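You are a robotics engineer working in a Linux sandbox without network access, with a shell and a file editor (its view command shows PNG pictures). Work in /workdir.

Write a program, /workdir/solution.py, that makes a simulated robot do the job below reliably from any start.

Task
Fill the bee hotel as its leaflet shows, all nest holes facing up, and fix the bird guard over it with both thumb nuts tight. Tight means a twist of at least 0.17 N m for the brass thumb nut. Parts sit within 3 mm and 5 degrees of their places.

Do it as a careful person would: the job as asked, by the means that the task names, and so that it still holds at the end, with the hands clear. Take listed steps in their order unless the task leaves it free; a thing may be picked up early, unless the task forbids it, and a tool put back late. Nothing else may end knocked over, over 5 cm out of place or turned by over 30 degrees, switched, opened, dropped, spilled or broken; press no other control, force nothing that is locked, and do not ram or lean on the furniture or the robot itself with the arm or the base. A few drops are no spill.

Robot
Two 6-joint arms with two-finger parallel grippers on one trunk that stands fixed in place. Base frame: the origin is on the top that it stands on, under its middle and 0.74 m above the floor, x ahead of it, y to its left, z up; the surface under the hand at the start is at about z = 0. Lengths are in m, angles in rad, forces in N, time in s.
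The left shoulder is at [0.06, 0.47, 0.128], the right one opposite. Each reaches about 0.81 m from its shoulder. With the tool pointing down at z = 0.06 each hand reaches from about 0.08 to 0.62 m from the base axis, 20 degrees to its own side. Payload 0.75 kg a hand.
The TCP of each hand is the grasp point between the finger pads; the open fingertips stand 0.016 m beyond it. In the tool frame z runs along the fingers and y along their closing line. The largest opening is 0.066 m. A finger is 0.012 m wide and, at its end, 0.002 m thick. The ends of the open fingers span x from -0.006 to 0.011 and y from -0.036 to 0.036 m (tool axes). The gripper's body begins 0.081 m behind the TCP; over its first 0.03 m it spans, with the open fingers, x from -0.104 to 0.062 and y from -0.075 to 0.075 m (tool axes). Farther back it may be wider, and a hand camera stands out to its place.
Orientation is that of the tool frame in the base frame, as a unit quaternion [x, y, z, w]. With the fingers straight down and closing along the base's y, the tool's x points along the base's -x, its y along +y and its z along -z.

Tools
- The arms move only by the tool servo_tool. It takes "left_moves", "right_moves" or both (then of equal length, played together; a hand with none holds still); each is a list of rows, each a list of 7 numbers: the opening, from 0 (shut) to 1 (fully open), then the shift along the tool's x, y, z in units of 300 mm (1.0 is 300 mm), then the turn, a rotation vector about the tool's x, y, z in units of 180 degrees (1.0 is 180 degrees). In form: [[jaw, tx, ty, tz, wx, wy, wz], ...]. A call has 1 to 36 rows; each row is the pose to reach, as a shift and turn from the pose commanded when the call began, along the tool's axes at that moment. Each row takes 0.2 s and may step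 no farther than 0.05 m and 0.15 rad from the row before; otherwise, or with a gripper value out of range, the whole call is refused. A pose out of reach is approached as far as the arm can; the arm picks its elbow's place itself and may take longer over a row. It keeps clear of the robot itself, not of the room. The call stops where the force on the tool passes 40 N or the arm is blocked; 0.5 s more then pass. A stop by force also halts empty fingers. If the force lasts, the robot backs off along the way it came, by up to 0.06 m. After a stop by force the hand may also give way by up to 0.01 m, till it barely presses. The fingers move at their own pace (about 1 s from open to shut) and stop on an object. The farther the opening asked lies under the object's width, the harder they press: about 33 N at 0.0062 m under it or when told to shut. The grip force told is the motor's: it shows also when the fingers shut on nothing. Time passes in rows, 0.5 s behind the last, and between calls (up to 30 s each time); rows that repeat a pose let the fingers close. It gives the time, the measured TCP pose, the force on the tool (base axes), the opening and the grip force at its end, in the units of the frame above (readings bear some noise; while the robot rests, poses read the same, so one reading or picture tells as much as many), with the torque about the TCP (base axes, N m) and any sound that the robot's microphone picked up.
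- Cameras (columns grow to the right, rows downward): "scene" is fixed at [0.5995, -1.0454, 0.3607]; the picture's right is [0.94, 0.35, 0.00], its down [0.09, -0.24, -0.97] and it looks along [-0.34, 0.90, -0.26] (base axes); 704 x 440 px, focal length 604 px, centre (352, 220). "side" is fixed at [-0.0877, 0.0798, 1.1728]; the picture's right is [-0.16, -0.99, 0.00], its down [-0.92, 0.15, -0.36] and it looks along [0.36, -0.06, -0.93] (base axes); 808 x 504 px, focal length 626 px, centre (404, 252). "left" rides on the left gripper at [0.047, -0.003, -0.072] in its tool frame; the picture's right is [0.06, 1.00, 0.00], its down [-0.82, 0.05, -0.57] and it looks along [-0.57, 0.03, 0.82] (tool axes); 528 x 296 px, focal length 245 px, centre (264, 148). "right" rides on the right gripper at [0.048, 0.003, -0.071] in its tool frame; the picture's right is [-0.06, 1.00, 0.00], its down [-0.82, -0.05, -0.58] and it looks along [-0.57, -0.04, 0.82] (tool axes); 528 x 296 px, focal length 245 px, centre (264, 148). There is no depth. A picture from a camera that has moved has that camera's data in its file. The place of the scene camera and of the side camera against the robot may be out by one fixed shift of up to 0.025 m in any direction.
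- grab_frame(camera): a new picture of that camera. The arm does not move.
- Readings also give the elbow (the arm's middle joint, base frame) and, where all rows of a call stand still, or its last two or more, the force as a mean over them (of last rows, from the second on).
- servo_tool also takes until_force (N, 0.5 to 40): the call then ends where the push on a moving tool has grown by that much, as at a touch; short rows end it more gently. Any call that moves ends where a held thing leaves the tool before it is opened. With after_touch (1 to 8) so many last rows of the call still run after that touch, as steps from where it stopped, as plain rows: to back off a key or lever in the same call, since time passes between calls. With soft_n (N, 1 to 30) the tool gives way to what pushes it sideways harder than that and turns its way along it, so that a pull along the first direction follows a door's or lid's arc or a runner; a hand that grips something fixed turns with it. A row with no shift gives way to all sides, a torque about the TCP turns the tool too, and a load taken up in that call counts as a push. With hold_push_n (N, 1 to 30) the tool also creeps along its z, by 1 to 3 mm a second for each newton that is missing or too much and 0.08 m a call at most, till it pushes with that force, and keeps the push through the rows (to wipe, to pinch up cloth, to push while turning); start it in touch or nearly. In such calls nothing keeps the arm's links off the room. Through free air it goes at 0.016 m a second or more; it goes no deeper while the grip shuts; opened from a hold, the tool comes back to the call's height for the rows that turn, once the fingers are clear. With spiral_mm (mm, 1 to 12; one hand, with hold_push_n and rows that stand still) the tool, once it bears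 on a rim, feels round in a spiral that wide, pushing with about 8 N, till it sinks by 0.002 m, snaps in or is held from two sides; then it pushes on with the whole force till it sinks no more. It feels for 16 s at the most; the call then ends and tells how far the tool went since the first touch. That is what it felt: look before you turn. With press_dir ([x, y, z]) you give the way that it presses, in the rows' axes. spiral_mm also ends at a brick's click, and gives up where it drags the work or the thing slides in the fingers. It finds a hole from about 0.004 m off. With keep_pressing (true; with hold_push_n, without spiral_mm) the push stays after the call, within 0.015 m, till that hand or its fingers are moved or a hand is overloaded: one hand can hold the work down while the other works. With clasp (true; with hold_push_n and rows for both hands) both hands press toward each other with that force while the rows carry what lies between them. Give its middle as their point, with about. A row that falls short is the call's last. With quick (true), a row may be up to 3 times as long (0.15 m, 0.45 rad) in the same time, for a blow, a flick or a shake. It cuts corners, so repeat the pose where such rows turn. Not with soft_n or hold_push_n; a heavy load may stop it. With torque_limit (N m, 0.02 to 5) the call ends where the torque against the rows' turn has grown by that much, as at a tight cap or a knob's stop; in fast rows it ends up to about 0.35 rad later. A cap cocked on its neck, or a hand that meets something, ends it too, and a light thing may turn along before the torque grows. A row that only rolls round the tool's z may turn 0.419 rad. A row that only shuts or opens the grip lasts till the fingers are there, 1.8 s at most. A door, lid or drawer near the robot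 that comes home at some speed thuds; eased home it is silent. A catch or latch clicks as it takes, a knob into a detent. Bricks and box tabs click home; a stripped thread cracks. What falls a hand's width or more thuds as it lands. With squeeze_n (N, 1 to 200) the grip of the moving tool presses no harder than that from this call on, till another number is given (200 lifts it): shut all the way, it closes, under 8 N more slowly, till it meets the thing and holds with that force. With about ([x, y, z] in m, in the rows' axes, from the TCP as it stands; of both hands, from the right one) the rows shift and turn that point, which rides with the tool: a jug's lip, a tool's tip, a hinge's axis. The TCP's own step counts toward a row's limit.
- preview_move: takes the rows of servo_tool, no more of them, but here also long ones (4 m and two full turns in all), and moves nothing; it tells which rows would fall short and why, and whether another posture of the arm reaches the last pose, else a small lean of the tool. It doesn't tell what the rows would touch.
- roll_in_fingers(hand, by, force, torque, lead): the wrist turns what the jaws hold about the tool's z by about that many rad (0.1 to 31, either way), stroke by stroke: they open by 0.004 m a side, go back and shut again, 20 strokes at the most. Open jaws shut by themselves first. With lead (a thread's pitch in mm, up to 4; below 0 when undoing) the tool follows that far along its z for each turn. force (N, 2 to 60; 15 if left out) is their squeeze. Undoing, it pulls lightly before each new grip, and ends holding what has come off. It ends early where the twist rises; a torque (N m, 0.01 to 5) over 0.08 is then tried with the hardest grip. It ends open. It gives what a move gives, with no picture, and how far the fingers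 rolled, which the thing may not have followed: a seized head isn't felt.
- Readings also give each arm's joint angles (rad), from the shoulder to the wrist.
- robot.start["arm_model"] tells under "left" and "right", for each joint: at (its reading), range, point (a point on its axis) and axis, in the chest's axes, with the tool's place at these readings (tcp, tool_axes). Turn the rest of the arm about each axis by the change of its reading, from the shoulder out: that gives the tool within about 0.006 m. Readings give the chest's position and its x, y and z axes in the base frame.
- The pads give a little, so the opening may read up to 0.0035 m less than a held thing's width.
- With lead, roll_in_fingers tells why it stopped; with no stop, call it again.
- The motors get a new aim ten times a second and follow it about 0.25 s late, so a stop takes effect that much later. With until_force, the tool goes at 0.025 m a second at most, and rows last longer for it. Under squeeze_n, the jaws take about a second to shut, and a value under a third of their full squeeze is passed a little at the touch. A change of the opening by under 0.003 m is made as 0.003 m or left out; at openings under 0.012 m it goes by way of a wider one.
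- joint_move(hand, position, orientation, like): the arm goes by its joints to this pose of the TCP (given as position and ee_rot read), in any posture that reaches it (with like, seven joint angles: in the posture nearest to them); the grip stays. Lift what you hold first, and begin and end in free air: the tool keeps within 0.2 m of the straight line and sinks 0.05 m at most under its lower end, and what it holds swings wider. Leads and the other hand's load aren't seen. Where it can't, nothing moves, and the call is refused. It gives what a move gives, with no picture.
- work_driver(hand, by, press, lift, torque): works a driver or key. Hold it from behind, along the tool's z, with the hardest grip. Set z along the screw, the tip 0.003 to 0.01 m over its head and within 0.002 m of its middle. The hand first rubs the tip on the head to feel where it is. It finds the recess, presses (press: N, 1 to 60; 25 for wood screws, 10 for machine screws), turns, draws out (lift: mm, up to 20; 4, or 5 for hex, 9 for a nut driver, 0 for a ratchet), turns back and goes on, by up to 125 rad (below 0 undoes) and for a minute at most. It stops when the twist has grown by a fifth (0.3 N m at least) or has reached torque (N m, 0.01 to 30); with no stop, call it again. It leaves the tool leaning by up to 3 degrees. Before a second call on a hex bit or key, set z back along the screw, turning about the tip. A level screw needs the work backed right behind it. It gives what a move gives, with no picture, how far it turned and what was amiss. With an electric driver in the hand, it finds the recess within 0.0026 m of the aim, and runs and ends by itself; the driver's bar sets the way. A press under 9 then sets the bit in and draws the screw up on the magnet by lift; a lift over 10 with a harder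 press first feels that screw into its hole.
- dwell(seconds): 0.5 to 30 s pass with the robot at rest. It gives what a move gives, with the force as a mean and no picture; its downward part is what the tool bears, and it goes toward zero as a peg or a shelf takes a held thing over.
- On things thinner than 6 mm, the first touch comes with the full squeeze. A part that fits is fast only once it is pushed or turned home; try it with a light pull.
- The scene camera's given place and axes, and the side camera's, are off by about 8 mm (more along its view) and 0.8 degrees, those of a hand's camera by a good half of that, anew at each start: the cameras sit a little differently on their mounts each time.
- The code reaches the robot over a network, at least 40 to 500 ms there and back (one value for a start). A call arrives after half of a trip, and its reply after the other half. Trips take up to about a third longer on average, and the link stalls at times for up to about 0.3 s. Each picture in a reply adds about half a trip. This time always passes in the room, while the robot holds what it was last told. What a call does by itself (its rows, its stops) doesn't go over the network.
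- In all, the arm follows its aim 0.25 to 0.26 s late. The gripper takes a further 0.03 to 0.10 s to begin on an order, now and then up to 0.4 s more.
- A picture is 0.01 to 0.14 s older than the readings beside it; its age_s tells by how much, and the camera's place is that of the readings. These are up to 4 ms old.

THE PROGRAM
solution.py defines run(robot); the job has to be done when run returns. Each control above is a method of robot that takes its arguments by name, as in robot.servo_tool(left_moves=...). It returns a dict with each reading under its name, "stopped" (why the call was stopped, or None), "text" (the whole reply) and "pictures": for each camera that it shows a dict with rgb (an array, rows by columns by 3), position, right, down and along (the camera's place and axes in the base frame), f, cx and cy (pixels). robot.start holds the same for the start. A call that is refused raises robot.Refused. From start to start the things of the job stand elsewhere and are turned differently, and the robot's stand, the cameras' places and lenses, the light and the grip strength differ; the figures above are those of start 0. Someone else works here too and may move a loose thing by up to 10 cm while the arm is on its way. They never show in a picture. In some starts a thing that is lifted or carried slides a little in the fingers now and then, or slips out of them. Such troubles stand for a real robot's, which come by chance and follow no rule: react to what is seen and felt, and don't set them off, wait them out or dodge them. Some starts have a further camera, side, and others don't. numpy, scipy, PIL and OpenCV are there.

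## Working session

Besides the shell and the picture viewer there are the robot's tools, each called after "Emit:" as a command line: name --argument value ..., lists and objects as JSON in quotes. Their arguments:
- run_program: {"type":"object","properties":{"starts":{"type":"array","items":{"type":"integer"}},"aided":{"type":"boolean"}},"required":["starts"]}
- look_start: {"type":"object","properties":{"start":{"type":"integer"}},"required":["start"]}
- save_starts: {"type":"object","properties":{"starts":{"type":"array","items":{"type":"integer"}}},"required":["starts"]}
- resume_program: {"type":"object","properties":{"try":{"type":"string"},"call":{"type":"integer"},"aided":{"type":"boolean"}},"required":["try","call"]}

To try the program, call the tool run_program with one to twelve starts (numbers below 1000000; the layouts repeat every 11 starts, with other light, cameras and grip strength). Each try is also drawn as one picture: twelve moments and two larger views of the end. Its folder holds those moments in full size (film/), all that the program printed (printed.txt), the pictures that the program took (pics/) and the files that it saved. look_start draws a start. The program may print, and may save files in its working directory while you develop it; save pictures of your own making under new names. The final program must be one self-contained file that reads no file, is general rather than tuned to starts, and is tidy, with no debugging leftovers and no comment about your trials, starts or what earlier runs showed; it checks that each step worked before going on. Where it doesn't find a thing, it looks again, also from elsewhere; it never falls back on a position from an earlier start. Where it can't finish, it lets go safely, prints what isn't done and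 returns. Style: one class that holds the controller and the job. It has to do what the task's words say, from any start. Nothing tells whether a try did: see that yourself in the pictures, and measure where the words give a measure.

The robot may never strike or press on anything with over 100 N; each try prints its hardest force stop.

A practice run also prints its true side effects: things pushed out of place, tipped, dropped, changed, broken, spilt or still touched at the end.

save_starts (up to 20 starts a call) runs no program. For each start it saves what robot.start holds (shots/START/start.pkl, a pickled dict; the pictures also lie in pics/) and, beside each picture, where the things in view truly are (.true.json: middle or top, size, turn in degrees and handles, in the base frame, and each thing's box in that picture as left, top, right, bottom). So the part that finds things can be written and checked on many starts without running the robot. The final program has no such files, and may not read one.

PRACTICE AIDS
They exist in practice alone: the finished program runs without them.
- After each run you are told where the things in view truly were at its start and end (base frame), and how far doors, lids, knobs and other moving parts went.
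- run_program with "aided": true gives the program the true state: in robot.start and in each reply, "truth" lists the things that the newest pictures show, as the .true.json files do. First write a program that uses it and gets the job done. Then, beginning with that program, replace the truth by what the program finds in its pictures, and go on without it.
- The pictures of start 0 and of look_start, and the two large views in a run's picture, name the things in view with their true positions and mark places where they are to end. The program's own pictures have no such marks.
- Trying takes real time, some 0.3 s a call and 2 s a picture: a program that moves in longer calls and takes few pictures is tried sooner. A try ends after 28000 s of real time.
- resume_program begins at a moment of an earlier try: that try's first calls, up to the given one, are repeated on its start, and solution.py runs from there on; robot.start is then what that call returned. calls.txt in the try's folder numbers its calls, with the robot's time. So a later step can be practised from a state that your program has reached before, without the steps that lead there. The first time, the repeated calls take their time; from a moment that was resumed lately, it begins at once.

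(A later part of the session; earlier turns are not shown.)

View /workdir/v/a.png

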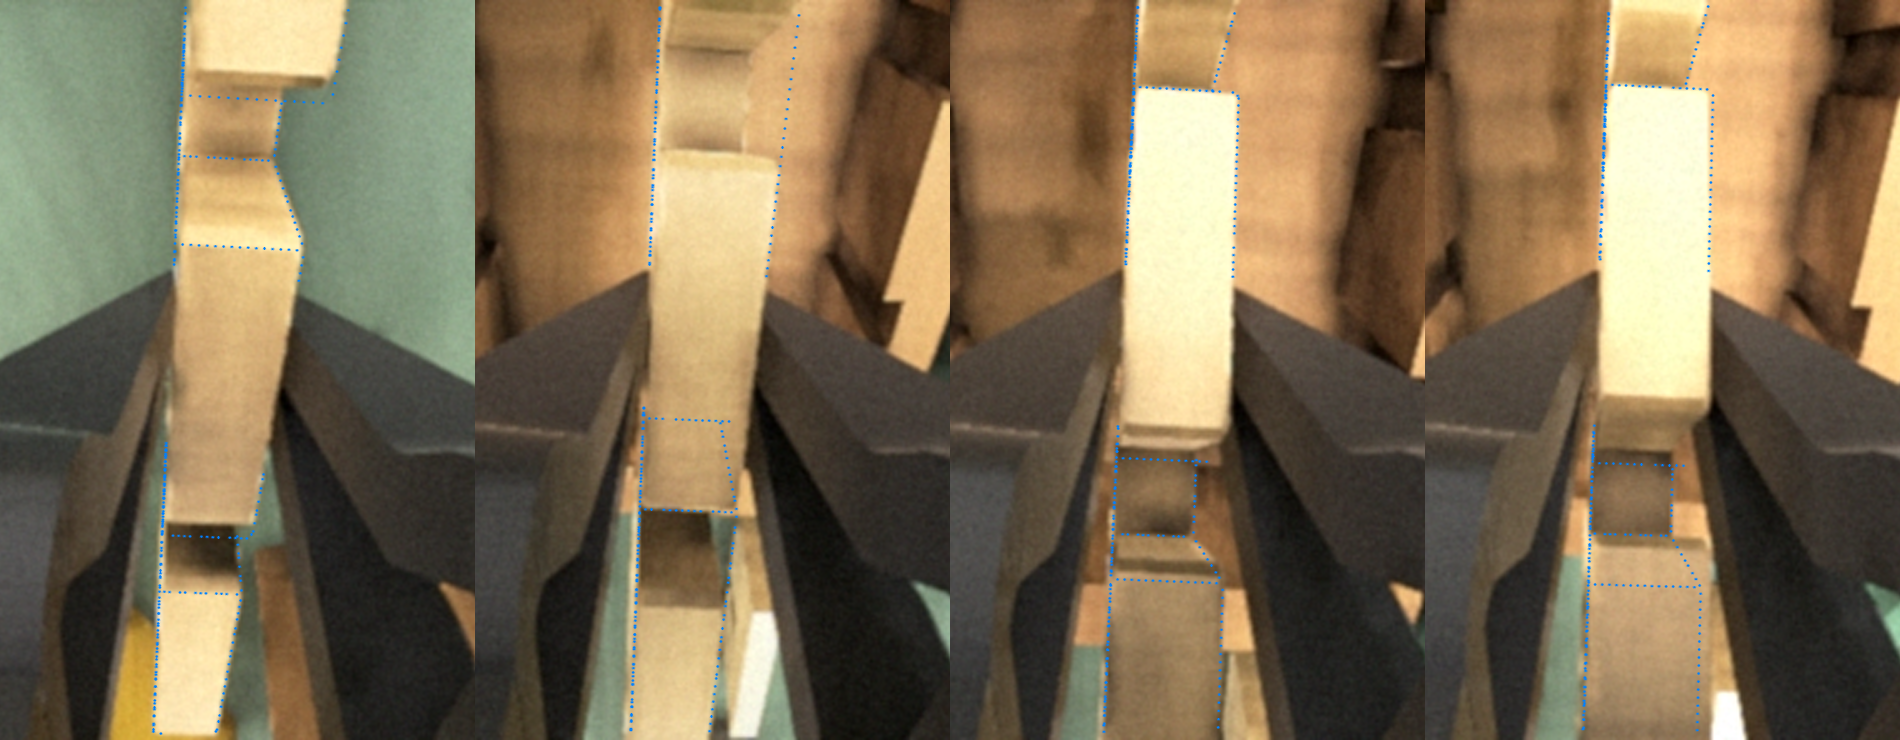

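```bash
cd /workdir && ls && cat build.sh && wc -l src/*.py && cat solution.py && cat dev.py
```

```text
__pycache__
armdata.pkl
build.sh
cl.py
dev.py
ed.py
ex.py
geo.py
he.pkl
hotel.py
kin0.py
lay.py
lg.py
m1.py
m2.py
m3.py
mont.py
ms.py
old
pics
plot.py
pm.py
rect.py
runs
shots
solution.py
src
start0
sv.py
t1.py
t10.py
t11.py
t12.py
t13.py
t14.py
t2.py
t3.py
t4.py
t5.py
t6.py
t7.py
t8.py
t9.py
v
#!/bin/sh
cd /workdir && cat src/*.py > hotel.py && python -c "import hotel"
  337 src/a_geo.py
  247 src/b_parts.py
  330 src/c_arm.py
  262 src/d_find.py
  593 src/e_job.py
 1769 total
import sys,traceback
sys.path.insert(0,'/workdir')
from hotel import *
from dev import *
def run(robot):
    Dev,resumed=devclass(); B=Dev(robot)
    try: B.work()
    except Exception: B.say(traceback.format_exc()); print(traceback.format_exc()[-400:])
    B.dump()
import pickle,time,gzip,numpy as np
np.set_printoptions(linewidth=200,suppress=True,precision=2)
class Spy:
    """wraps the robot; logs calls (without pictures) and counts them"""
    def __init__(s,robot,n=0):
        s._r=robot; s.start=robot.start; s.Refused=robot.Refused; s.n=n; s.log=[]; s.last=robot.start
    def __getattr__(s,name):
        f=getattr(s._r,name)
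        def g(**kw):
            r=f(**kw); s.n+=1
            s.log.append((s.n,name,kw,{k:v for k,v in r.items() if k!='pictures'}))
            if 't' in r: s.last=r
            return r
        return g
def slim(v):
    return dict(rgb=v.rgb.astype(np.uint8),f=v.f,centre=v.centre,told=v.told,side=v.side,read=v.read,gap=v.gap)
def fat(d):
    import hotel as H
    T=d['told']; v=H.open_view(dict(rgb=d['rgb'],f=d['f'],cx=d['centre'][0]+.5,cy=d['centre'][1]+.5,position=T[:3,3],right=T[:3,0],down=T[:3,1],along=T[:3,2]))
    v.side,v.read,v.gap=d['side'],d['read'],d['gap']; return v
def devclass():
    import hotel as H, cv2, os
    class Dev(H.BeeHotel):
        def __init__(s,robot):
            s.f=open('log.txt','w'); s.nv=0; os.makedirs('vw',exist_ok=True); s.t0=time.time()
            super().__init__(Spy(robot))
        def say(s,*a,quiet=False):
            w=[('%.2f'%x if isinstance(x,float) else str(x)) for x in a]
            print('%d %.0f'%(s.robot.n,s.robot.last['t']),('~' if quiet else '')+' '.join(w),file=s.f,flush=True)
        def keep(s,v):
            a=s.arms[v.side=='right']
            pickle.dump(dict(slim(v),camera=v.camera,mount=a.camera,things=[(t.name,t.pose,t.seat) for t in s.things],held=a.held and [t is a.held for t in s.things].index(True),hold=a.hold),open('vw/%04d.pkl'%s.robot.n,'wb'))
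        def peek(s,cam='scene'):
            s.robot.grab_frame(camera=cam)
        def save(s,tag):
            A=[{k:v for k,v in vars(a).items() if k!='held'} for a in s.arms]
            pickle.dump(dict(n=s.robot.n,arms=A,held=[a.held and [t is a.held for t in s.things].index(True) for a in s.arms],things=[dict({k:v for k,v in vars(t).items() if k not in('kind','model')},host=t.host and [u is t.host for u in s.things].index(True)+1) for t in s.things]),open('state_%s.pkl'%tag,'wb'))
            s.say('CHECKPOINT',tag,'call',s.robot.n)
        def dump(s): pickle.dump(dict(log=s.robot.log,start={k:v for k,v in s.robot.start.items() if k!='pictures'}),open('calls.pkl','wb'))
    def resumed(robot,path):
        S=pickle.load(open(path,'rb')); s=Dev.__new__(Dev); s.f=open('log.txt','w'); os.makedirs('vw',exist_ok=True); s.robot=Spy(robot,S['n'])
        s.arms=[H.Rec(**a) for a in S['arms']]; s.fixtures=H.Rec(model=H.fixtures_shape(s.arms),pose=np.eye(4)); s.things=[]
        for d in S['things']:
            t=H.make_thing(d['name'],d['pose']); vars(t).update(d); s.things.append(t)
        s.case=s.things[0]
        for t in s.things: t.host=t.host and s.things[t.host-1]
        for a,i in zip(s.arms,S['held']): a.held=s.things[i] if i else None
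        return s
    return Dev,resumed
```

```bash
cd /workdir && cat src/a_geo.py src/b_parts.py
```

```text
from types import SimpleNamespace as Rec

import cv2
import numpy as np
from scipy.optimize import least_squares
from scipy.spatial import cKDTree
from scipy.spatial.transform import Rotation

MM = 1e-3
DEG = np.pi / 180
UP = np.array([0.0, 0.0, 1.0])


# ---------------------------------------------------------------- rigid motions

def rot(vector):
    return cv2.Rodrigues(np.asarray(vector, float))[0]


def turn_of(matrix):
    return Rotation.from_matrix(matrix[:3, :3]).as_rotvec()


def frame(position=(0, 0, 0), axes=None):
    pose = np.eye(4)
    pose[:3, 3] = position
    if axes is not None:
        pose[:3, :3] = axes
    return pose


def flat(x, y, yaw=0.0, z=0.0):
    return frame((x, y, z), rot((0, 0, yaw)))


def inv(pose):
    return frame(-pose[:3, :3].T @ pose[:3, 3], pose[:3, :3].T)


def carry(pose, points):
    return np.asarray(points, float) @ pose[:3, :3].T + pose[:3, 3]


def nudge(step):
    """The pose that a shift and a rotation vector stand for."""
    return frame(step[:3], rot(step[3:]))


def step_of(pose):
    return np.r_[pose[:3, 3], turn_of(pose)]


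def adjoint(pose):
    """Carries a small step from the axes of pose to those of its parent."""
    axes, out = pose[:3, :3], np.zeros((6, 6))
    out[:3, :3] = out[3:, 3:] = axes
    out[:3, 3:] = np.cross(pose[:3, 3], axes.T).T
    return out


def yaw_of(pose):
    return np.arctan2(pose[1, 0], pose[0, 0])


def tilt_of(pose):
    return np.arccos(np.clip(pose[2, 2], -1, 1))


def wrap(angle, period=2 * np.pi):
    return (angle + period / 2) % period - period / 2


def spread(*sigmas):
    """Covariance of a pose from three sigmas in mm and three in degrees."""
    return np.diag((np.array(sigmas, float) * [MM, MM, MM, DEG, DEG, DEG]) ** 2)


# ---------------------------------------------------------------- shapes (drawn in mm)

def shape():
    return Rec(points=np.zeros((0, 3)), tangents=np.zeros((0, 3)), pitch=np.zeros(0),
               planes=np.zeros((0, 10, 4)), opaque=[], hulls=[], rods=[])


def add_samples(model, points, tangents, pitch):
    model.points = np.r_[model.points, points * MM]
    model.tangents = np.r_[model.tangents, tangents]
    model.pitch = np.r_[model.pitch, np.full(len(points), pitch * MM)]


def add_line(model, *corners):
    corners = np.array(corners, float)
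    for a, b in zip(corners, corners[1:]):
        length = np.linalg.norm(b - a)
        count = int(length + 0.37) + 1
        along = np.linspace(0.8, length - 0.8, count)[:, None]
        add_samples(model, a + along * (b - a) / length, np.tile((b - a) / length, (count, 1)), length / count)


def add_outline(model, polygon, z):
    add_line(model, *[(x, y, z) for x, y in list(polygon) + [polygon[0]]])


def add_uprights(model, polygon, z0, z1):
    for x, y in polygon:
        add_line(model, (x, y, z0), (x, y, z1))


def add_ring(model, x, y, z, radius):
    count = int(radius * 8 + 0.37) + 6
    angle = np.arange(count) * 2 * np.pi / count
    cos, sin, zero = np.cos(angle), np.sin(angle), np.zeros(count)
    add_samples(model, np.c_[x + radius * cos, y + radius * sin, z + zero], np.c_[-sin, cos, zero],
                2 * np.pi * radius / count)


def add_prism(model, polygon, z0, z1, opaque=True):
    """A convex solid, which is in the way and as a rule hides what lies behind it."""
    polygon = np.array(polygon, float)
    sides = np.roll(polygon, -1, 0) - polygon
    normals = np.c_[sides[:, 1], -sides[:, 0]] / np.linalg.norm(sides, axis=1)[:, None]
    normals *= np.sign(np.sum(normals * (polygon - polygon.mean(0)), 1))[:, None]
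    planes = np.tile([0, 0, 1.0, z1], (10, 1))
    planes[1] = 0, 0, -1, -z0
    planes[2:2 + len(polygon)] = np.c_[normals, np.zeros(len(polygon)), np.sum(normals * polygon, 1)]
    model.planes = np.r_[model.planes, [planes * [1, 1, 1, MM]]]
    model.opaque.append(opaque)
    model.hulls.append(np.array([(x, y, z) for z in (z0, z1) for x, y in polygon]) * MM)


def add_rod(model, x, y, radius, z0, z1, outline=True):
    add_prism(model, circle(8, radius * 1.03, x, y), z0, z1)
    if outline:
        add_wire(model, (x, y, z0), (x, y, z1), radius)


def add_wire(model, start, end, radius):
    length = np.linalg.norm(np.subtract(end, start))
    along = np.subtract(end, start) / length
    axis = start + np.linspace(1, length - 1, int(length + 0.37))[:, None] * along
    model.rods.append((axis * MM, along, radius * MM))


def circle(count, radius, x=0.0, y=0.0, phase=0.0):
    angles = phase + np.arange(count) * 2 * np.pi / count
    return [(x + radius * np.cos(a), y + radius * np.sin(a)) for a in angles]


def rectangle(x0, x1, y0, y1):
    return [(x0, y0), (x1, y0), (x1, y1), (x0, y1)]


def add_solid(model, polygon, z0, z1, foot=True):
    add_prism(model, polygon, z0, z1)
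    add_outline(model, polygon, z1)
    add_uprights(model, polygon, z0, z1)
    if foot:
        add_outline(model, polygon, z0)


# ---------------------------------------------------------------- pictures

def project(view, points):
    """Pixels of points given in the camera's axes."""
    return points[..., :2] / np.maximum(points[..., 2:], 1e-3) * view.f + view.centre


def sample(image, pixels):
    grid = pixels.reshape(-1, pixels.shape[-2], 2).astype(np.float32)
    values = cv2.remap(image, grid, None, cv2.INTER_LINEAR, borderMode=cv2.BORDER_REPLICATE)
    return values.reshape(pixels.shape[:-1] + image.shape[2:])


def open_view(picture):
    rgb = picture['rgb'].astype(np.float32)
    return Rec(rgb=rgb, f=picture['f'], centre=np.array([picture['cx'], picture['cy']]) - 0.5,
               size=np.array(rgb.shape[1::-1]), smooth=cv2.GaussianBlur(rgb, (0, 0), 0.6),
               told=frame(picture['position'], Rotation.from_matrix(
                   np.c_[picture['right'], picture['down'], picture['along']]).as_matrix()),
               free=np.ones(rgb.shape[:2], np.float32), fields={})


def hidden(model, pose, points, margin):
    """Which points (camera axes) lie behind the solids of a model grown by margin."""
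    if not len(points):
        return np.zeros(0, bool)
    back = inv(pose)
    eye = back[:3, 3]
    rays = carry(back, points) - eye
    planes = model.planes[model.opaque]
    normals = planes[..., :3]
    room = (planes[..., 3] + margin - normals @ eye)[..., None]
    rate = normals @ rays.T
    rate[np.abs(rate) < 1e-9] = 1e-9
    cross = room / rate
    enter = np.where(rate < 0, cross, 0).max(1)
    leave = np.where(rate > 0, cross, 1).min(1)
    return (enter < leave).any(0)


def contour(model, pose):
    """A model's edge samples together with the outlines of its rods as the camera sees them."""
    points, tangents, pitch = [model.points], [model.tangents], [model.pitch]
    eye = inv(pose)[:3, 3]
    for axis, along, radius in model.rods:
        toward = eye - axis[0] - along * ((eye - axis[0]) @ along)
        distance = max(np.linalg.norm(toward), radius)
        toward, cos = toward / distance, radius / distance
        sideways = np.cross(along, toward) * np.sqrt(1 - cos ** 2)
        points += [axis + radius * (toward * cos + sideways), axis + radius * (toward * cos - sideways)]
        tangents.append(np.tile(along, (2 * len(axis), 1)))
        pitch.append(np.full(2 * len(axis), MM))
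    return np.concatenate(points), np.concatenate(tangents), np.concatenate(pitch)


def seen_edges(view, model, pose, others=(), spacing=3.0, apart=2.0):
    """Evenly spaced samples of the edges of a model that the camera can see."""
    points, tangents, pitch = contour(model, pose)
    local = carry(pose, points)
    pixels = project(view, local)
    run = project(view, local + tangents @ pose[:3, :3].T * pitch[:, None]) - pixels
    length = np.linalg.norm(run, axis=1)
    inside = (local[:, 2] > 0.02) & (pixels > 2).all(1) & (pixels < view.size - 3).all(1)
    inside &= length > 0.15 * pitch * view.f / np.maximum(local[:, 2], 0.02)
    keep = np.flatnonzero(np.diff(np.floor(np.cumsum(length * inside) / spacing), prepend=0) > 0)
    keep = keep[view.free[pixels[keep, 1].round().astype(int), pixels[keep, 0].round().astype(int)] > 0.5]
    keep = keep[~hidden(model, pose, local[keep], -0.25 * MM)]
    for other, other_pose in others:
        keep = keep[~hidden(other, other_pose, local[keep], 0.7 * MM)]
    normals = run[keep, ::-1] * [1, -1] / length[keep, None]
    if apart and len(keep):
        a, b = cKDTree(pixels[keep]).query_pairs(apart + 1, output_type='ndarray').T
        across = np.abs(np.sum((pixels[keep[a]] - pixels[keep[b]]) * normals[a], 1))
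        twin = (np.abs(np.sum(normals[a] * normals[b], 1)) > 0.97) & (across > 0.5) & (across < apart)
        lone = np.setdiff1d(np.arange(len(keep)), np.r_[a[twin], b[twin]])
        keep, normals = keep[lone], normals[lone]
    return Rec(index=keep, points=points[keep], pixels=pixels[keep], normals=normals)


def pixel_rates(view, pose, points):
    """How the pixels of a model's points move with a small step of its pose (n, 2, 6)."""
    local = carry(pose, points)
    lens = np.zeros((len(points), 2, 3))
    lens[:, 0, 0] = lens[:, 1, 1] = view.f / local[:, 2]
    lens[:, :, 2] = -view.f * local[:, :2] / local[:, 2:] ** 2
    shift = lens @ pose[:3, :3]
    return np.concatenate([shift, np.cross(points[:, None, :], shift)], 2)


def edge_offsets(view, edges, reach):
    """For each sample, the way along its normal to the likeliest edge, and that edge's strength."""
    offsets = np.arange(-reach - 1, reach + 1.01, 0.5)
    line = edges.pixels[:, None] + offsets[None, :, None] * edges.normals[:, None]
    side = (edges.normals[:, ::-1] * [1, -1])[:, None]
    profile = (2 * sample(view.smooth, line) + sample(view.smooth, line + side)
               + sample(view.smooth, line - side)) / 4
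    slope = np.linalg.norm(profile[:, 2:] - profile[:, :-2], axis=2) * (sample(view.free, line)[:, 1:-1] > 0.5)
    before, at, after = slope[:, :-2], slope[:, 1:-1], slope[:, 2:]
    offsets = offsets[2:-2]
    merit = (at >= before) * (at > after) * (before > 0) * (after > 0) * at / (at + 25)
    best = np.argmax(merit * np.exp(-0.5 * (offsets / (0.7 * reach)) ** 2), 1)
    pick = np.arange(len(best)), best
    fine = 0.25 * (after[pick] - before[pick]) / np.maximum(2 * at[pick] - before[pick] - after[pick], 1e-6)
    return offsets[best] + np.clip(fine, -0.25, 0.25), at[pick] * (merit[pick] > 0)


def edge_field(view, blur):
    """Edge direction (doubled angle) times a saturating strength, blurred."""
    if blur not in view.fields:
        if blur:
            view.fields[blur] = cv2.GaussianBlur(edge_field(view, 0), (0, 0), blur)
        else:
            gx = cv2.Sobel(view.smooth, cv2.CV_32F, 1, 0) / 8
            gy = cv2.Sobel(view.smooth, cv2.CV_32F, 0, 1) / 8
            xx, yy, xy = (gx * gx).sum(2), (gy * gy).sum(2), (gx * gy).sum(2)
            view.fields[0] = np.dstack([xx - yy, 2 * xy]) * (view.free / (xx + yy + 9 ** 2))[..., None]
    return view.fields[blur]


def search_pose(view, model, pose, cov, others, rng, count=1500):
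    """Anneals a cloud of poses drawn from cov onto the picture's edges."""
    edges = seen_edges(view, model, pose, others, apart=0)
    if len(edges.index) < 8:
        return pose
    some = rng.permutation(len(edges.index))[:220]
    pixels, normals = edges.pixels[some], edges.normals[some]
    root = np.linalg.cholesky(cov + 1e-14 * np.eye(6))
    rates = pixel_rates(view, pose, edges.points[some]) @ root
    doubled = np.c_[normals[:, 0] ** 2 - normals[:, 1] ** 2, 2 * normals[:, 0] * normals[:, 1]]
    power = np.einsum('nij,nik->jk', rates, rates) / len(some)
    cloud = rng.normal(size=(count, 6)) * 1.3
    cloud[0] = 0
    wide = np.sqrt(np.trace(power))
    for blur in [b for b in (6, 4, 3, 2, 1.5) if b < wide / 1.5] + [1, 1]:
        moved = pixels + (cloud @ rates.reshape(-1, 6).T).reshape(len(cloud), -1, 2)
        score = np.einsum('kni,ni->k', sample(edge_field(view, blur), moved), doubled) / len(some)
        score = score / max(score.max(), 1e-6) - 0.006 * (cloud ** 2).sum(1)
        elite = cloud[np.argsort(-score)[:count // 25]]
        jitter = np.linalg.cholesky(np.linalg.inv(power / (0.4 * blur) ** 2 + 3 * np.eye(6)))
        cloud = np.r_[elite, np.repeat(elite, 16, 0) + rng.normal(size=(16 * len(elite), 6)) @ jitter.T]
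    return pose @ nudge(root @ cloud[0])


def refine_pose(view, model, pose, prior, cov, others=(), reaches=(3, 2, 1.5, 1.5)):
    """Robust least squares on the edges. Gives the pose, what the picture tells of it, and the share matched."""
    stiffness = np.linalg.inv(cov)
    info, match, count = np.zeros((6, 6)), 0.0, 0
    for reach in reaches:
        edges = seen_edges(view, model, pose, others)
        count = len(edges.index)
        if count < 6:
            return Rec(pose=pose, info=np.zeros((6, 6)), match=0.0, count=count, miss=0.0)
        offsets, strength = edge_offsets(view, edges, reach)
        rates = np.einsum('ni,nij->nj', edges.normals, pixel_rates(view, pose, edges.points))
        trust = strength ** 2 / (strength ** 2 + 12 ** 2) * min(1.0, 60 / count) ** 0.5 / 0.6 ** 2
        drift, step = step_of(inv(prior) @ pose), np.zeros(6)
        for width in (0.8 * reach, 0.5 * reach, 0.35 * reach, 0.3 * reach):
            weight = trust / (1 + ((offsets - rates @ step) / width) ** 2) ** 2
            info = (rates.T * weight) @ rates
            step = np.linalg.solve(info + stiffness, rates.T @ (weight * offsets) - stiffness @ drift)
        match = np.mean((np.abs(offsets - rates @ step) < 0.8) * np.clip(strength / 8, 0, 1))
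        pose = pose @ nudge(step)
    drift = step_of(inv(prior) @ pose)
    return Rec(pose=pose, info=info, match=match, count=count, miss=np.sqrt(drift @ stiffness @ drift))


def evidence(fit):
    return fit.count * (fit.match - 0.55)


def fit_pose(view, model, prior, cov, others=(), tries=2):
    """The pose of a model in the camera's axes, from a prior and its covariance in the model's axes."""
    rng = np.random.default_rng(0)
    starts = [prior] + [search_pose(view, model, prior, cov, others, rng) for _ in range(tries)]
    fits = [refine_pose(view, model, start, prior, cov, others, (4, 3, 2, 1.5, 1.5)) for start in starts]
    most = max(fit.count for fit in fits)
    return max(fits, key=lambda fit: fit.match * (fit.count / max(most, 1)) ** 0.5 - 0.002 * fit.miss ** 2)


# ---------------------------------------------------------------- the things of the job (mm)

RIM, FLOOR, POST, STUD, POST_X, BAR = 72.0, 12.0, 116.0, 137.0, 103.0, 7.0
CLAMP, THREAD = 122.0, 127.7  # a nut's height when it is tight, and where its thread takes
CELL_X, CELL_Y, GROOVE_X, HOLE_XY = 64.0, 32.0, 32.0, 12.5


def case_shape():
    model = shape()
    near, far = GROOVE_X - 7.5, GROOVE_X + 7.5
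    quarter = [(near, 57), (near, 62.5), (far, 62.5), (far, 57), (89, 57), (89, 7.5), (94.5, 7.5)]
    half = quarter + [(x, -y) for x, y in quarter[::-1]]
    inner = half + [(-x, y) for x, y in half[::-1]]
    wide, deep = 111.4, 75.4
    add_outline(model, inner, RIM)
    add_outline(model, rectangle(-wide, wide, -deep, deep), RIM)
    add_uprights(model, inner, FLOOR, RIM)
    add_uprights(model, [(-wide, -deep), (wide, -deep)], 0, RIM)
    add_outline(model, rectangle(-89, 89, -57, 57), FLOOR)
    add_line(model, (-wide, deep, 0), (-wide, -deep, 0), (wide, -deep, 0), (wide, deep, 0))
    add_prism(model, [(-wide, -deep), (wide, -deep), (wide, deep), (0, 140), (-wide, deep)], 0, FLOOR)
    for s in (-1, 1):
        add_prism(model, rectangle(-wide, wide, s * 62.5, s * deep), 0, RIM)
        add_prism(model, rectangle(s * 94.5, s * wide, -deep, deep), 0, RIM)
        add_prism(model, rectangle(-near, near, s * 57, s * deep), 0, RIM)
        for t in (-1, 1):
            add_prism(model, rectangle(t * far, t * wide, s * 57, s * deep), 0, RIM)
            add_prism(model, rectangle(t * 89, t * wide, s * 7.5, s * deep), 0, RIM)
        roof = [(0, 140), (s * 128, 65.4), (s * 134, 75.7), (0, 153)]
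        add_prism(model, roof, 0, 94.7)
        add_line(model, *[(x, y, 94.7) for x, y in roof])
        add_uprights(model, roof[1:3], 0, 94.7)
        add_rod(model, s * POST_X, 0, 6, RIM, POST)
        add_ring(model, s * POST_X, 0, POST, 6)
        add_rod(model, s * POST_X, 0, 2.95, POST, STUD)
    return model


def long_shape():
    model = shape()
    board = rectangle(-93.5, 93.5, -7, 7)
    add_prism(model, board, 0, 30)
    add_outline(model, board, 0)
    add_uprights(model, board, 0, 30)
    steps = [-93.5, -GROOVE_X - 7.5, -GROOVE_X + 7.5, GROOVE_X - 7.5, GROOVE_X + 7.5, 93.5]
    for i in (0, 2, 4):
        add_solid(model, rectangle(steps[i], steps[i + 1], -7, 7), 30, 60, foot=False)
    for i in (1, 3):
        add_outline(model, rectangle(steps[i], steps[i + 1], -7, 7), 30)
    return model


def short_shape():
    model = shape()
    add_solid(model, rectangle(-61.5, 61.5, -7, 7), 30, 60, foot=False)
    add_outline(model, rectangle(-7.5, 7.5, -7, 7), 30)
    for s in (-1, 1):
        leg = rectangle(s * 7.5, s * 61.5, -7, 7)
        add_prism(model, leg, 0, 60)
        add_outline(model, leg, 0)
        add_uprights(model, leg, 0, 30)
    return model


def loft_shape():
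    """The origin lies under the knob."""
    model = shape()
    add_solid(model, [(-100.5, -22), (100.5, -22), (100.5, -18.5), (0, 39.4), (-100.5, -18.5)], 0, 54.8)
    add_rod(model, 0, 0, 7.8, 55, 82)
    add_ring(model, 0, 0, 80, 8)
    for s in (-1, 1):
        add_outline(model, rectangle(s * 27.3, s * 33, -16.8, 10.7), 55)
        add_outline(model, rectangle(s * 52.4, s * 58.1, -16.8, -3.8), 55)
    return model


def guard_shape():
    model = shape()
    add_solid(model, rectangle(-114, 114, -11, 11), 0, BAR)
    add_solid(model, rectangle(-70.5, 70.5, -7.8, 7.8), BAR, 20, foot=False)
    add_prism(model, rectangle(-91.5, 91.5, -59.5, 59.5), 0.2, 5, opaque=False)
    for s in (-1, 1):
        add_ring(model, s * POST_X, 0, BAR, 3.05)
        add_wire(model, (-87, s * 57.9, 3.9), (87, s * 57.9, 3.9), 1.4)
        add_wire(model, (s * 90, -55, 3.9), (s * 90, 55, 3.9), 1.4)
        add_wire(model, (-88, s * 33.8, 3.9), (88, s * 33.8, 3.9), 0.55)
    for x in np.arange(-3, 4) * 22.55:
        add_wire(model, (x, -56, 3.9), (x, 56, 3.9), 0.55)
    return model


def block_shape(height, places, radius):
    model = shape()
    add_solid(model, rectangle(-24, 24, -24, 24), 0, height)
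    for x in places:
        for y in places:
            add_ring(model, x, y, height, radius)
    return model


def log_shape():
    model = shape()
    add_rod(model, 0, 0, 24, 0, 80)
    add_ring(model, 0, 0, 0, 24)
    add_ring(model, 0, 0, 80, 24)
    for x, y in [(0, 0)] + circle(6, 13.5):
        add_ring(model, x, y, 80, 2.9)
    return model


def bundle_shape(rings, radius, bore):
    model = shape()
    for x, y in [(0, 0)] + [place for ring in rings for place in circle(*ring)]:
        add_ring(model, x, y, 80.5, bore)
    for x, y in circle(*rings[-1]):
        add_rod(model, x, y, radius, 0, 80)
    add_rod(model, 0, 0, rings[-1][1], 0, 80, outline=False)
    return model


def round_shape(radius, bore, bottom, top):
    model = shape()
    add_rod(model, 0, 0, radius, bottom, top)
    for z in (bottom, top):
        add_ring(model, 0, 0, z, radius)
    add_ring(model, 0, 0, top, bore)
    return model


def nut_shape():
    model = round_shape(12.7, 2.9, 4, 14)
    add_rod(model, 0, 0, 6.3, 0, 4, outline=False)
    add_ring(model, 0, 0, 0, 6.3)
    add_ring(model, 0, 0, 0, 2.9)
    return model


def rack_shape():
    model = shape()
    add_solid(model, rectangle(-85.6, 85.6, -18.3, 18.3), 0, 22.7)
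    return model


def finger_shape(gap):
    """The edges of the fingers that the hand's camera sees against the room, in the tool's axes."""
    model = shape()
    half = gap / MM / 2
    for s in (-1, 1):
        add_line(model, (14.25, s * (half + 13.9), -12), (8.56, s * (half + 1.86), 16))
        add_line(model, (8.56, s * half, 16), (-1.33, s * half, 16.1), (-15.5, s * (half + 3.86), -24))
    return model


def finger_hulls(gap):
    half = gap / MM / 2
    blade = [(x, y, 16) for x in (-1.3, 8.6) for y in (0, 1.9)] + [(x, y, -42) for x in (-22, 20.4) for y in (5, 27)]
    root = [(x, y, z) for x, z in ((26.4, -42), (23, -38), (-9, -38), (-9, -60), (21, -60)) for y in (2, 45)]
    return [(np.array(hull) + [0, half, 0]) * [MM, s * MM, MM] for s in (-1, 1) for hull in (blade, root)]


def leaflet_shape(slope=60 * DEG):
    """A wedge whose z runs along the front edge, y up and x away from the reader."""
    model = shape()
    x, y = 297 * np.cos(slope), 297 * np.sin(slope)
    add_prism(model, [(0, 0), (x, 0), (x, y)], -210, 210)
    add_line(model, (0, 0.6, -210), (0, 0.6, 210), (x, y + 0.6, 210), (x, y + 0.6, -210), (0, 0.6, -210))
    for z in (-210, 210):
        add_line(model, (0, 0.6, z), (40, 0.6, z))
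    return model


def fixtures_shape(arms):
    """The table, the arms' feet and the mast."""
    model = shape()
    add_prism(model, rectangle(-2000, 2000, -2000, 2000), -100, 0)
    for radius, height in ((56, 25), (42, 90), (30, 700)):
        add_rod(model, 0, 0, radius, 0, height)
    for arm in arms:
        add_rod(model, *arm.shoulder[:2] / MM, 105, 0, 25)
        add_rod(model, *arm.shoulder[:2] / MM, 75, 0, 170)
    return model


def define(model, level, folds, count=1, rest=np.eye(4)):
    """A kind of thing. It is sought by its edges at the height level, and looks the same folds times in a turn."""
    corners = np.concatenate(model.hulls)
    points = np.r_[model.points[::6], corners]
    return Rec(model=model, level=level * MM, folds=folds, count=count, rest=rest, height=corners[:, 2].max(),
               radius=np.linalg.norm(corners[:, :2], axis=1).max(), balls=np.c_[points, np.zeros(len(points))])


def part(model, level, folds, width, holds, foot, slack, count=1, facings=2, entry=RIM, drop=0, squeeze=200, pad=(2.5, 0, 9),
         leans=(0, 10, 20, 28, 35, 42, 50, -10, -20)):
    """A kind of part. It is gripped across width at one of the points holds, the first being the best.
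    Its foot meets the mouth of its seat at the height entry, with slack to each side, and it may slide the last drop."""
    kind = define(model, level, folds, count)
    vars(kind).update(width=width * MM, holds=np.array(holds) * MM, foot=np.c_[foot, np.zeros(len(foot))] * MM,
                      slack=slack * MM, facings=facings, entry=entry * MM, drop=drop * MM, squeeze=squeeze,
                      pad=np.array(pad) * MM, leans=np.array(leans) * DEG)
    return kind


def filling(model, height, folds, width):
    square = folds == 4
    return part(model, height, folds, width, [(0, 0, height - 15)], rectangle(-24, 24, -24, 24) if square else [(0, 0)],
                1, facings=4 if square else 24, drop=9)


KINDS = {
    'case': define(case_shape(), RIM, 1),
    'leaflet': define(leaflet_shape(), 0.6, 1, rest=frame(axes=rot((np.pi / 2, 0, 0)))),
    'rack': define(rack_shape(), 22.7, 2),
    'long divider': part(long_shape(), 60, 2, 14, [(0, 0, 38), (0, 0, 48)], rectangle(-93.5, 93.5, -7, 7), 0.5),
    'short divider': part(short_shape(), 60, 2, 14, [(x, 0, z) for z in (38, 48) for x in (-22, 22)],
                          rectangle(-61.5, 61.5, -7, 7), 0.5, count=2),
    'loft': part(loft_shape(), 55, 1, 16, [(0, 0, 66)], [(-100, -22), (100, -22), (0, 39)], 1.2, facings=24, entry=94.7),
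    'guard': part(guard_shape(), BAR, 2, 16, [(0, 0, 16)], [(-POST_X, 0), (POST_X, 0)], 0.7, entry=STUD),
    'tube holder': filling(block_shape(76, (-HOLE_XY, HOLE_XY), 6.2), 76, 4, 48),
    'oak block': filling(block_shape(80, (-15, 0, 15), 3.4), 80, 4, 48),
    'blue block': filling(block_shape(80, (-16.5, -5.5, 5.5, 16.5), 1.7), 80, 4, 48),
    'birch log': filling(log_shape(), 80, 6, 48),
    'bamboo bundle': filling(bundle_shape([(6, 15.6)], 7.8, 4.87), 80, 6, 47),
    'reed bundle': filling(bundle_shape([(6, 9.4), (12, 18.7)], 4.8, 2.78), 80, 6, 47),
    'tube': part(round_shape(6, 4, 0, 84), 84, 24, 12, [(0, 0, 70)], [(0, 0)], 0.5, count=4, facings=24, entry=FLOOR + 76,
                 drop=5, squeeze=8),
    'nut': part(nut_shape(), 14, 24, 25, [(0, 0, 9)], [(0, 0)], 0.6, count=2, facings=24, entry=STUD, pad=(2.5, 0, 10.5))}
CASE = KINDS['case'].model


def make_thing(name, pose):
    """A thing that sits in another has that for its host, and its seat in the host's axes."""
    return Rec(name=name, kind=KINDS[name], model=KINDS[name].model, pose=pose, host=None, seat=None, origin=None,
               done=False, lost=False)


def seat(x, y, yaw=0.0, z=FLOOR):
    return flat(x * MM, y * MM, yaw * DEG, z * MM)


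# What the leaflet shows, in its order: each part with its seat in the case, whose roof lies toward +y.
FILLING = [
    ('long divider', seat(0, 0)), ('short divider', seat(-GROOVE_X, 0, 90)), ('short divider', seat(GROOVE_X, 0, 90)),
    ('loft', seat(0, 98.7)),
    ('bamboo bundle', seat(-CELL_X, CELL_Y)), ('blue block', seat(0, CELL_Y)), ('reed bundle', seat(CELL_X, CELL_Y)),
    ('oak block', seat(-CELL_X, -CELL_Y)), ('tube holder', seat(0, -CELL_Y)), ('birch log', seat(CELL_X, -CELL_Y))]
```

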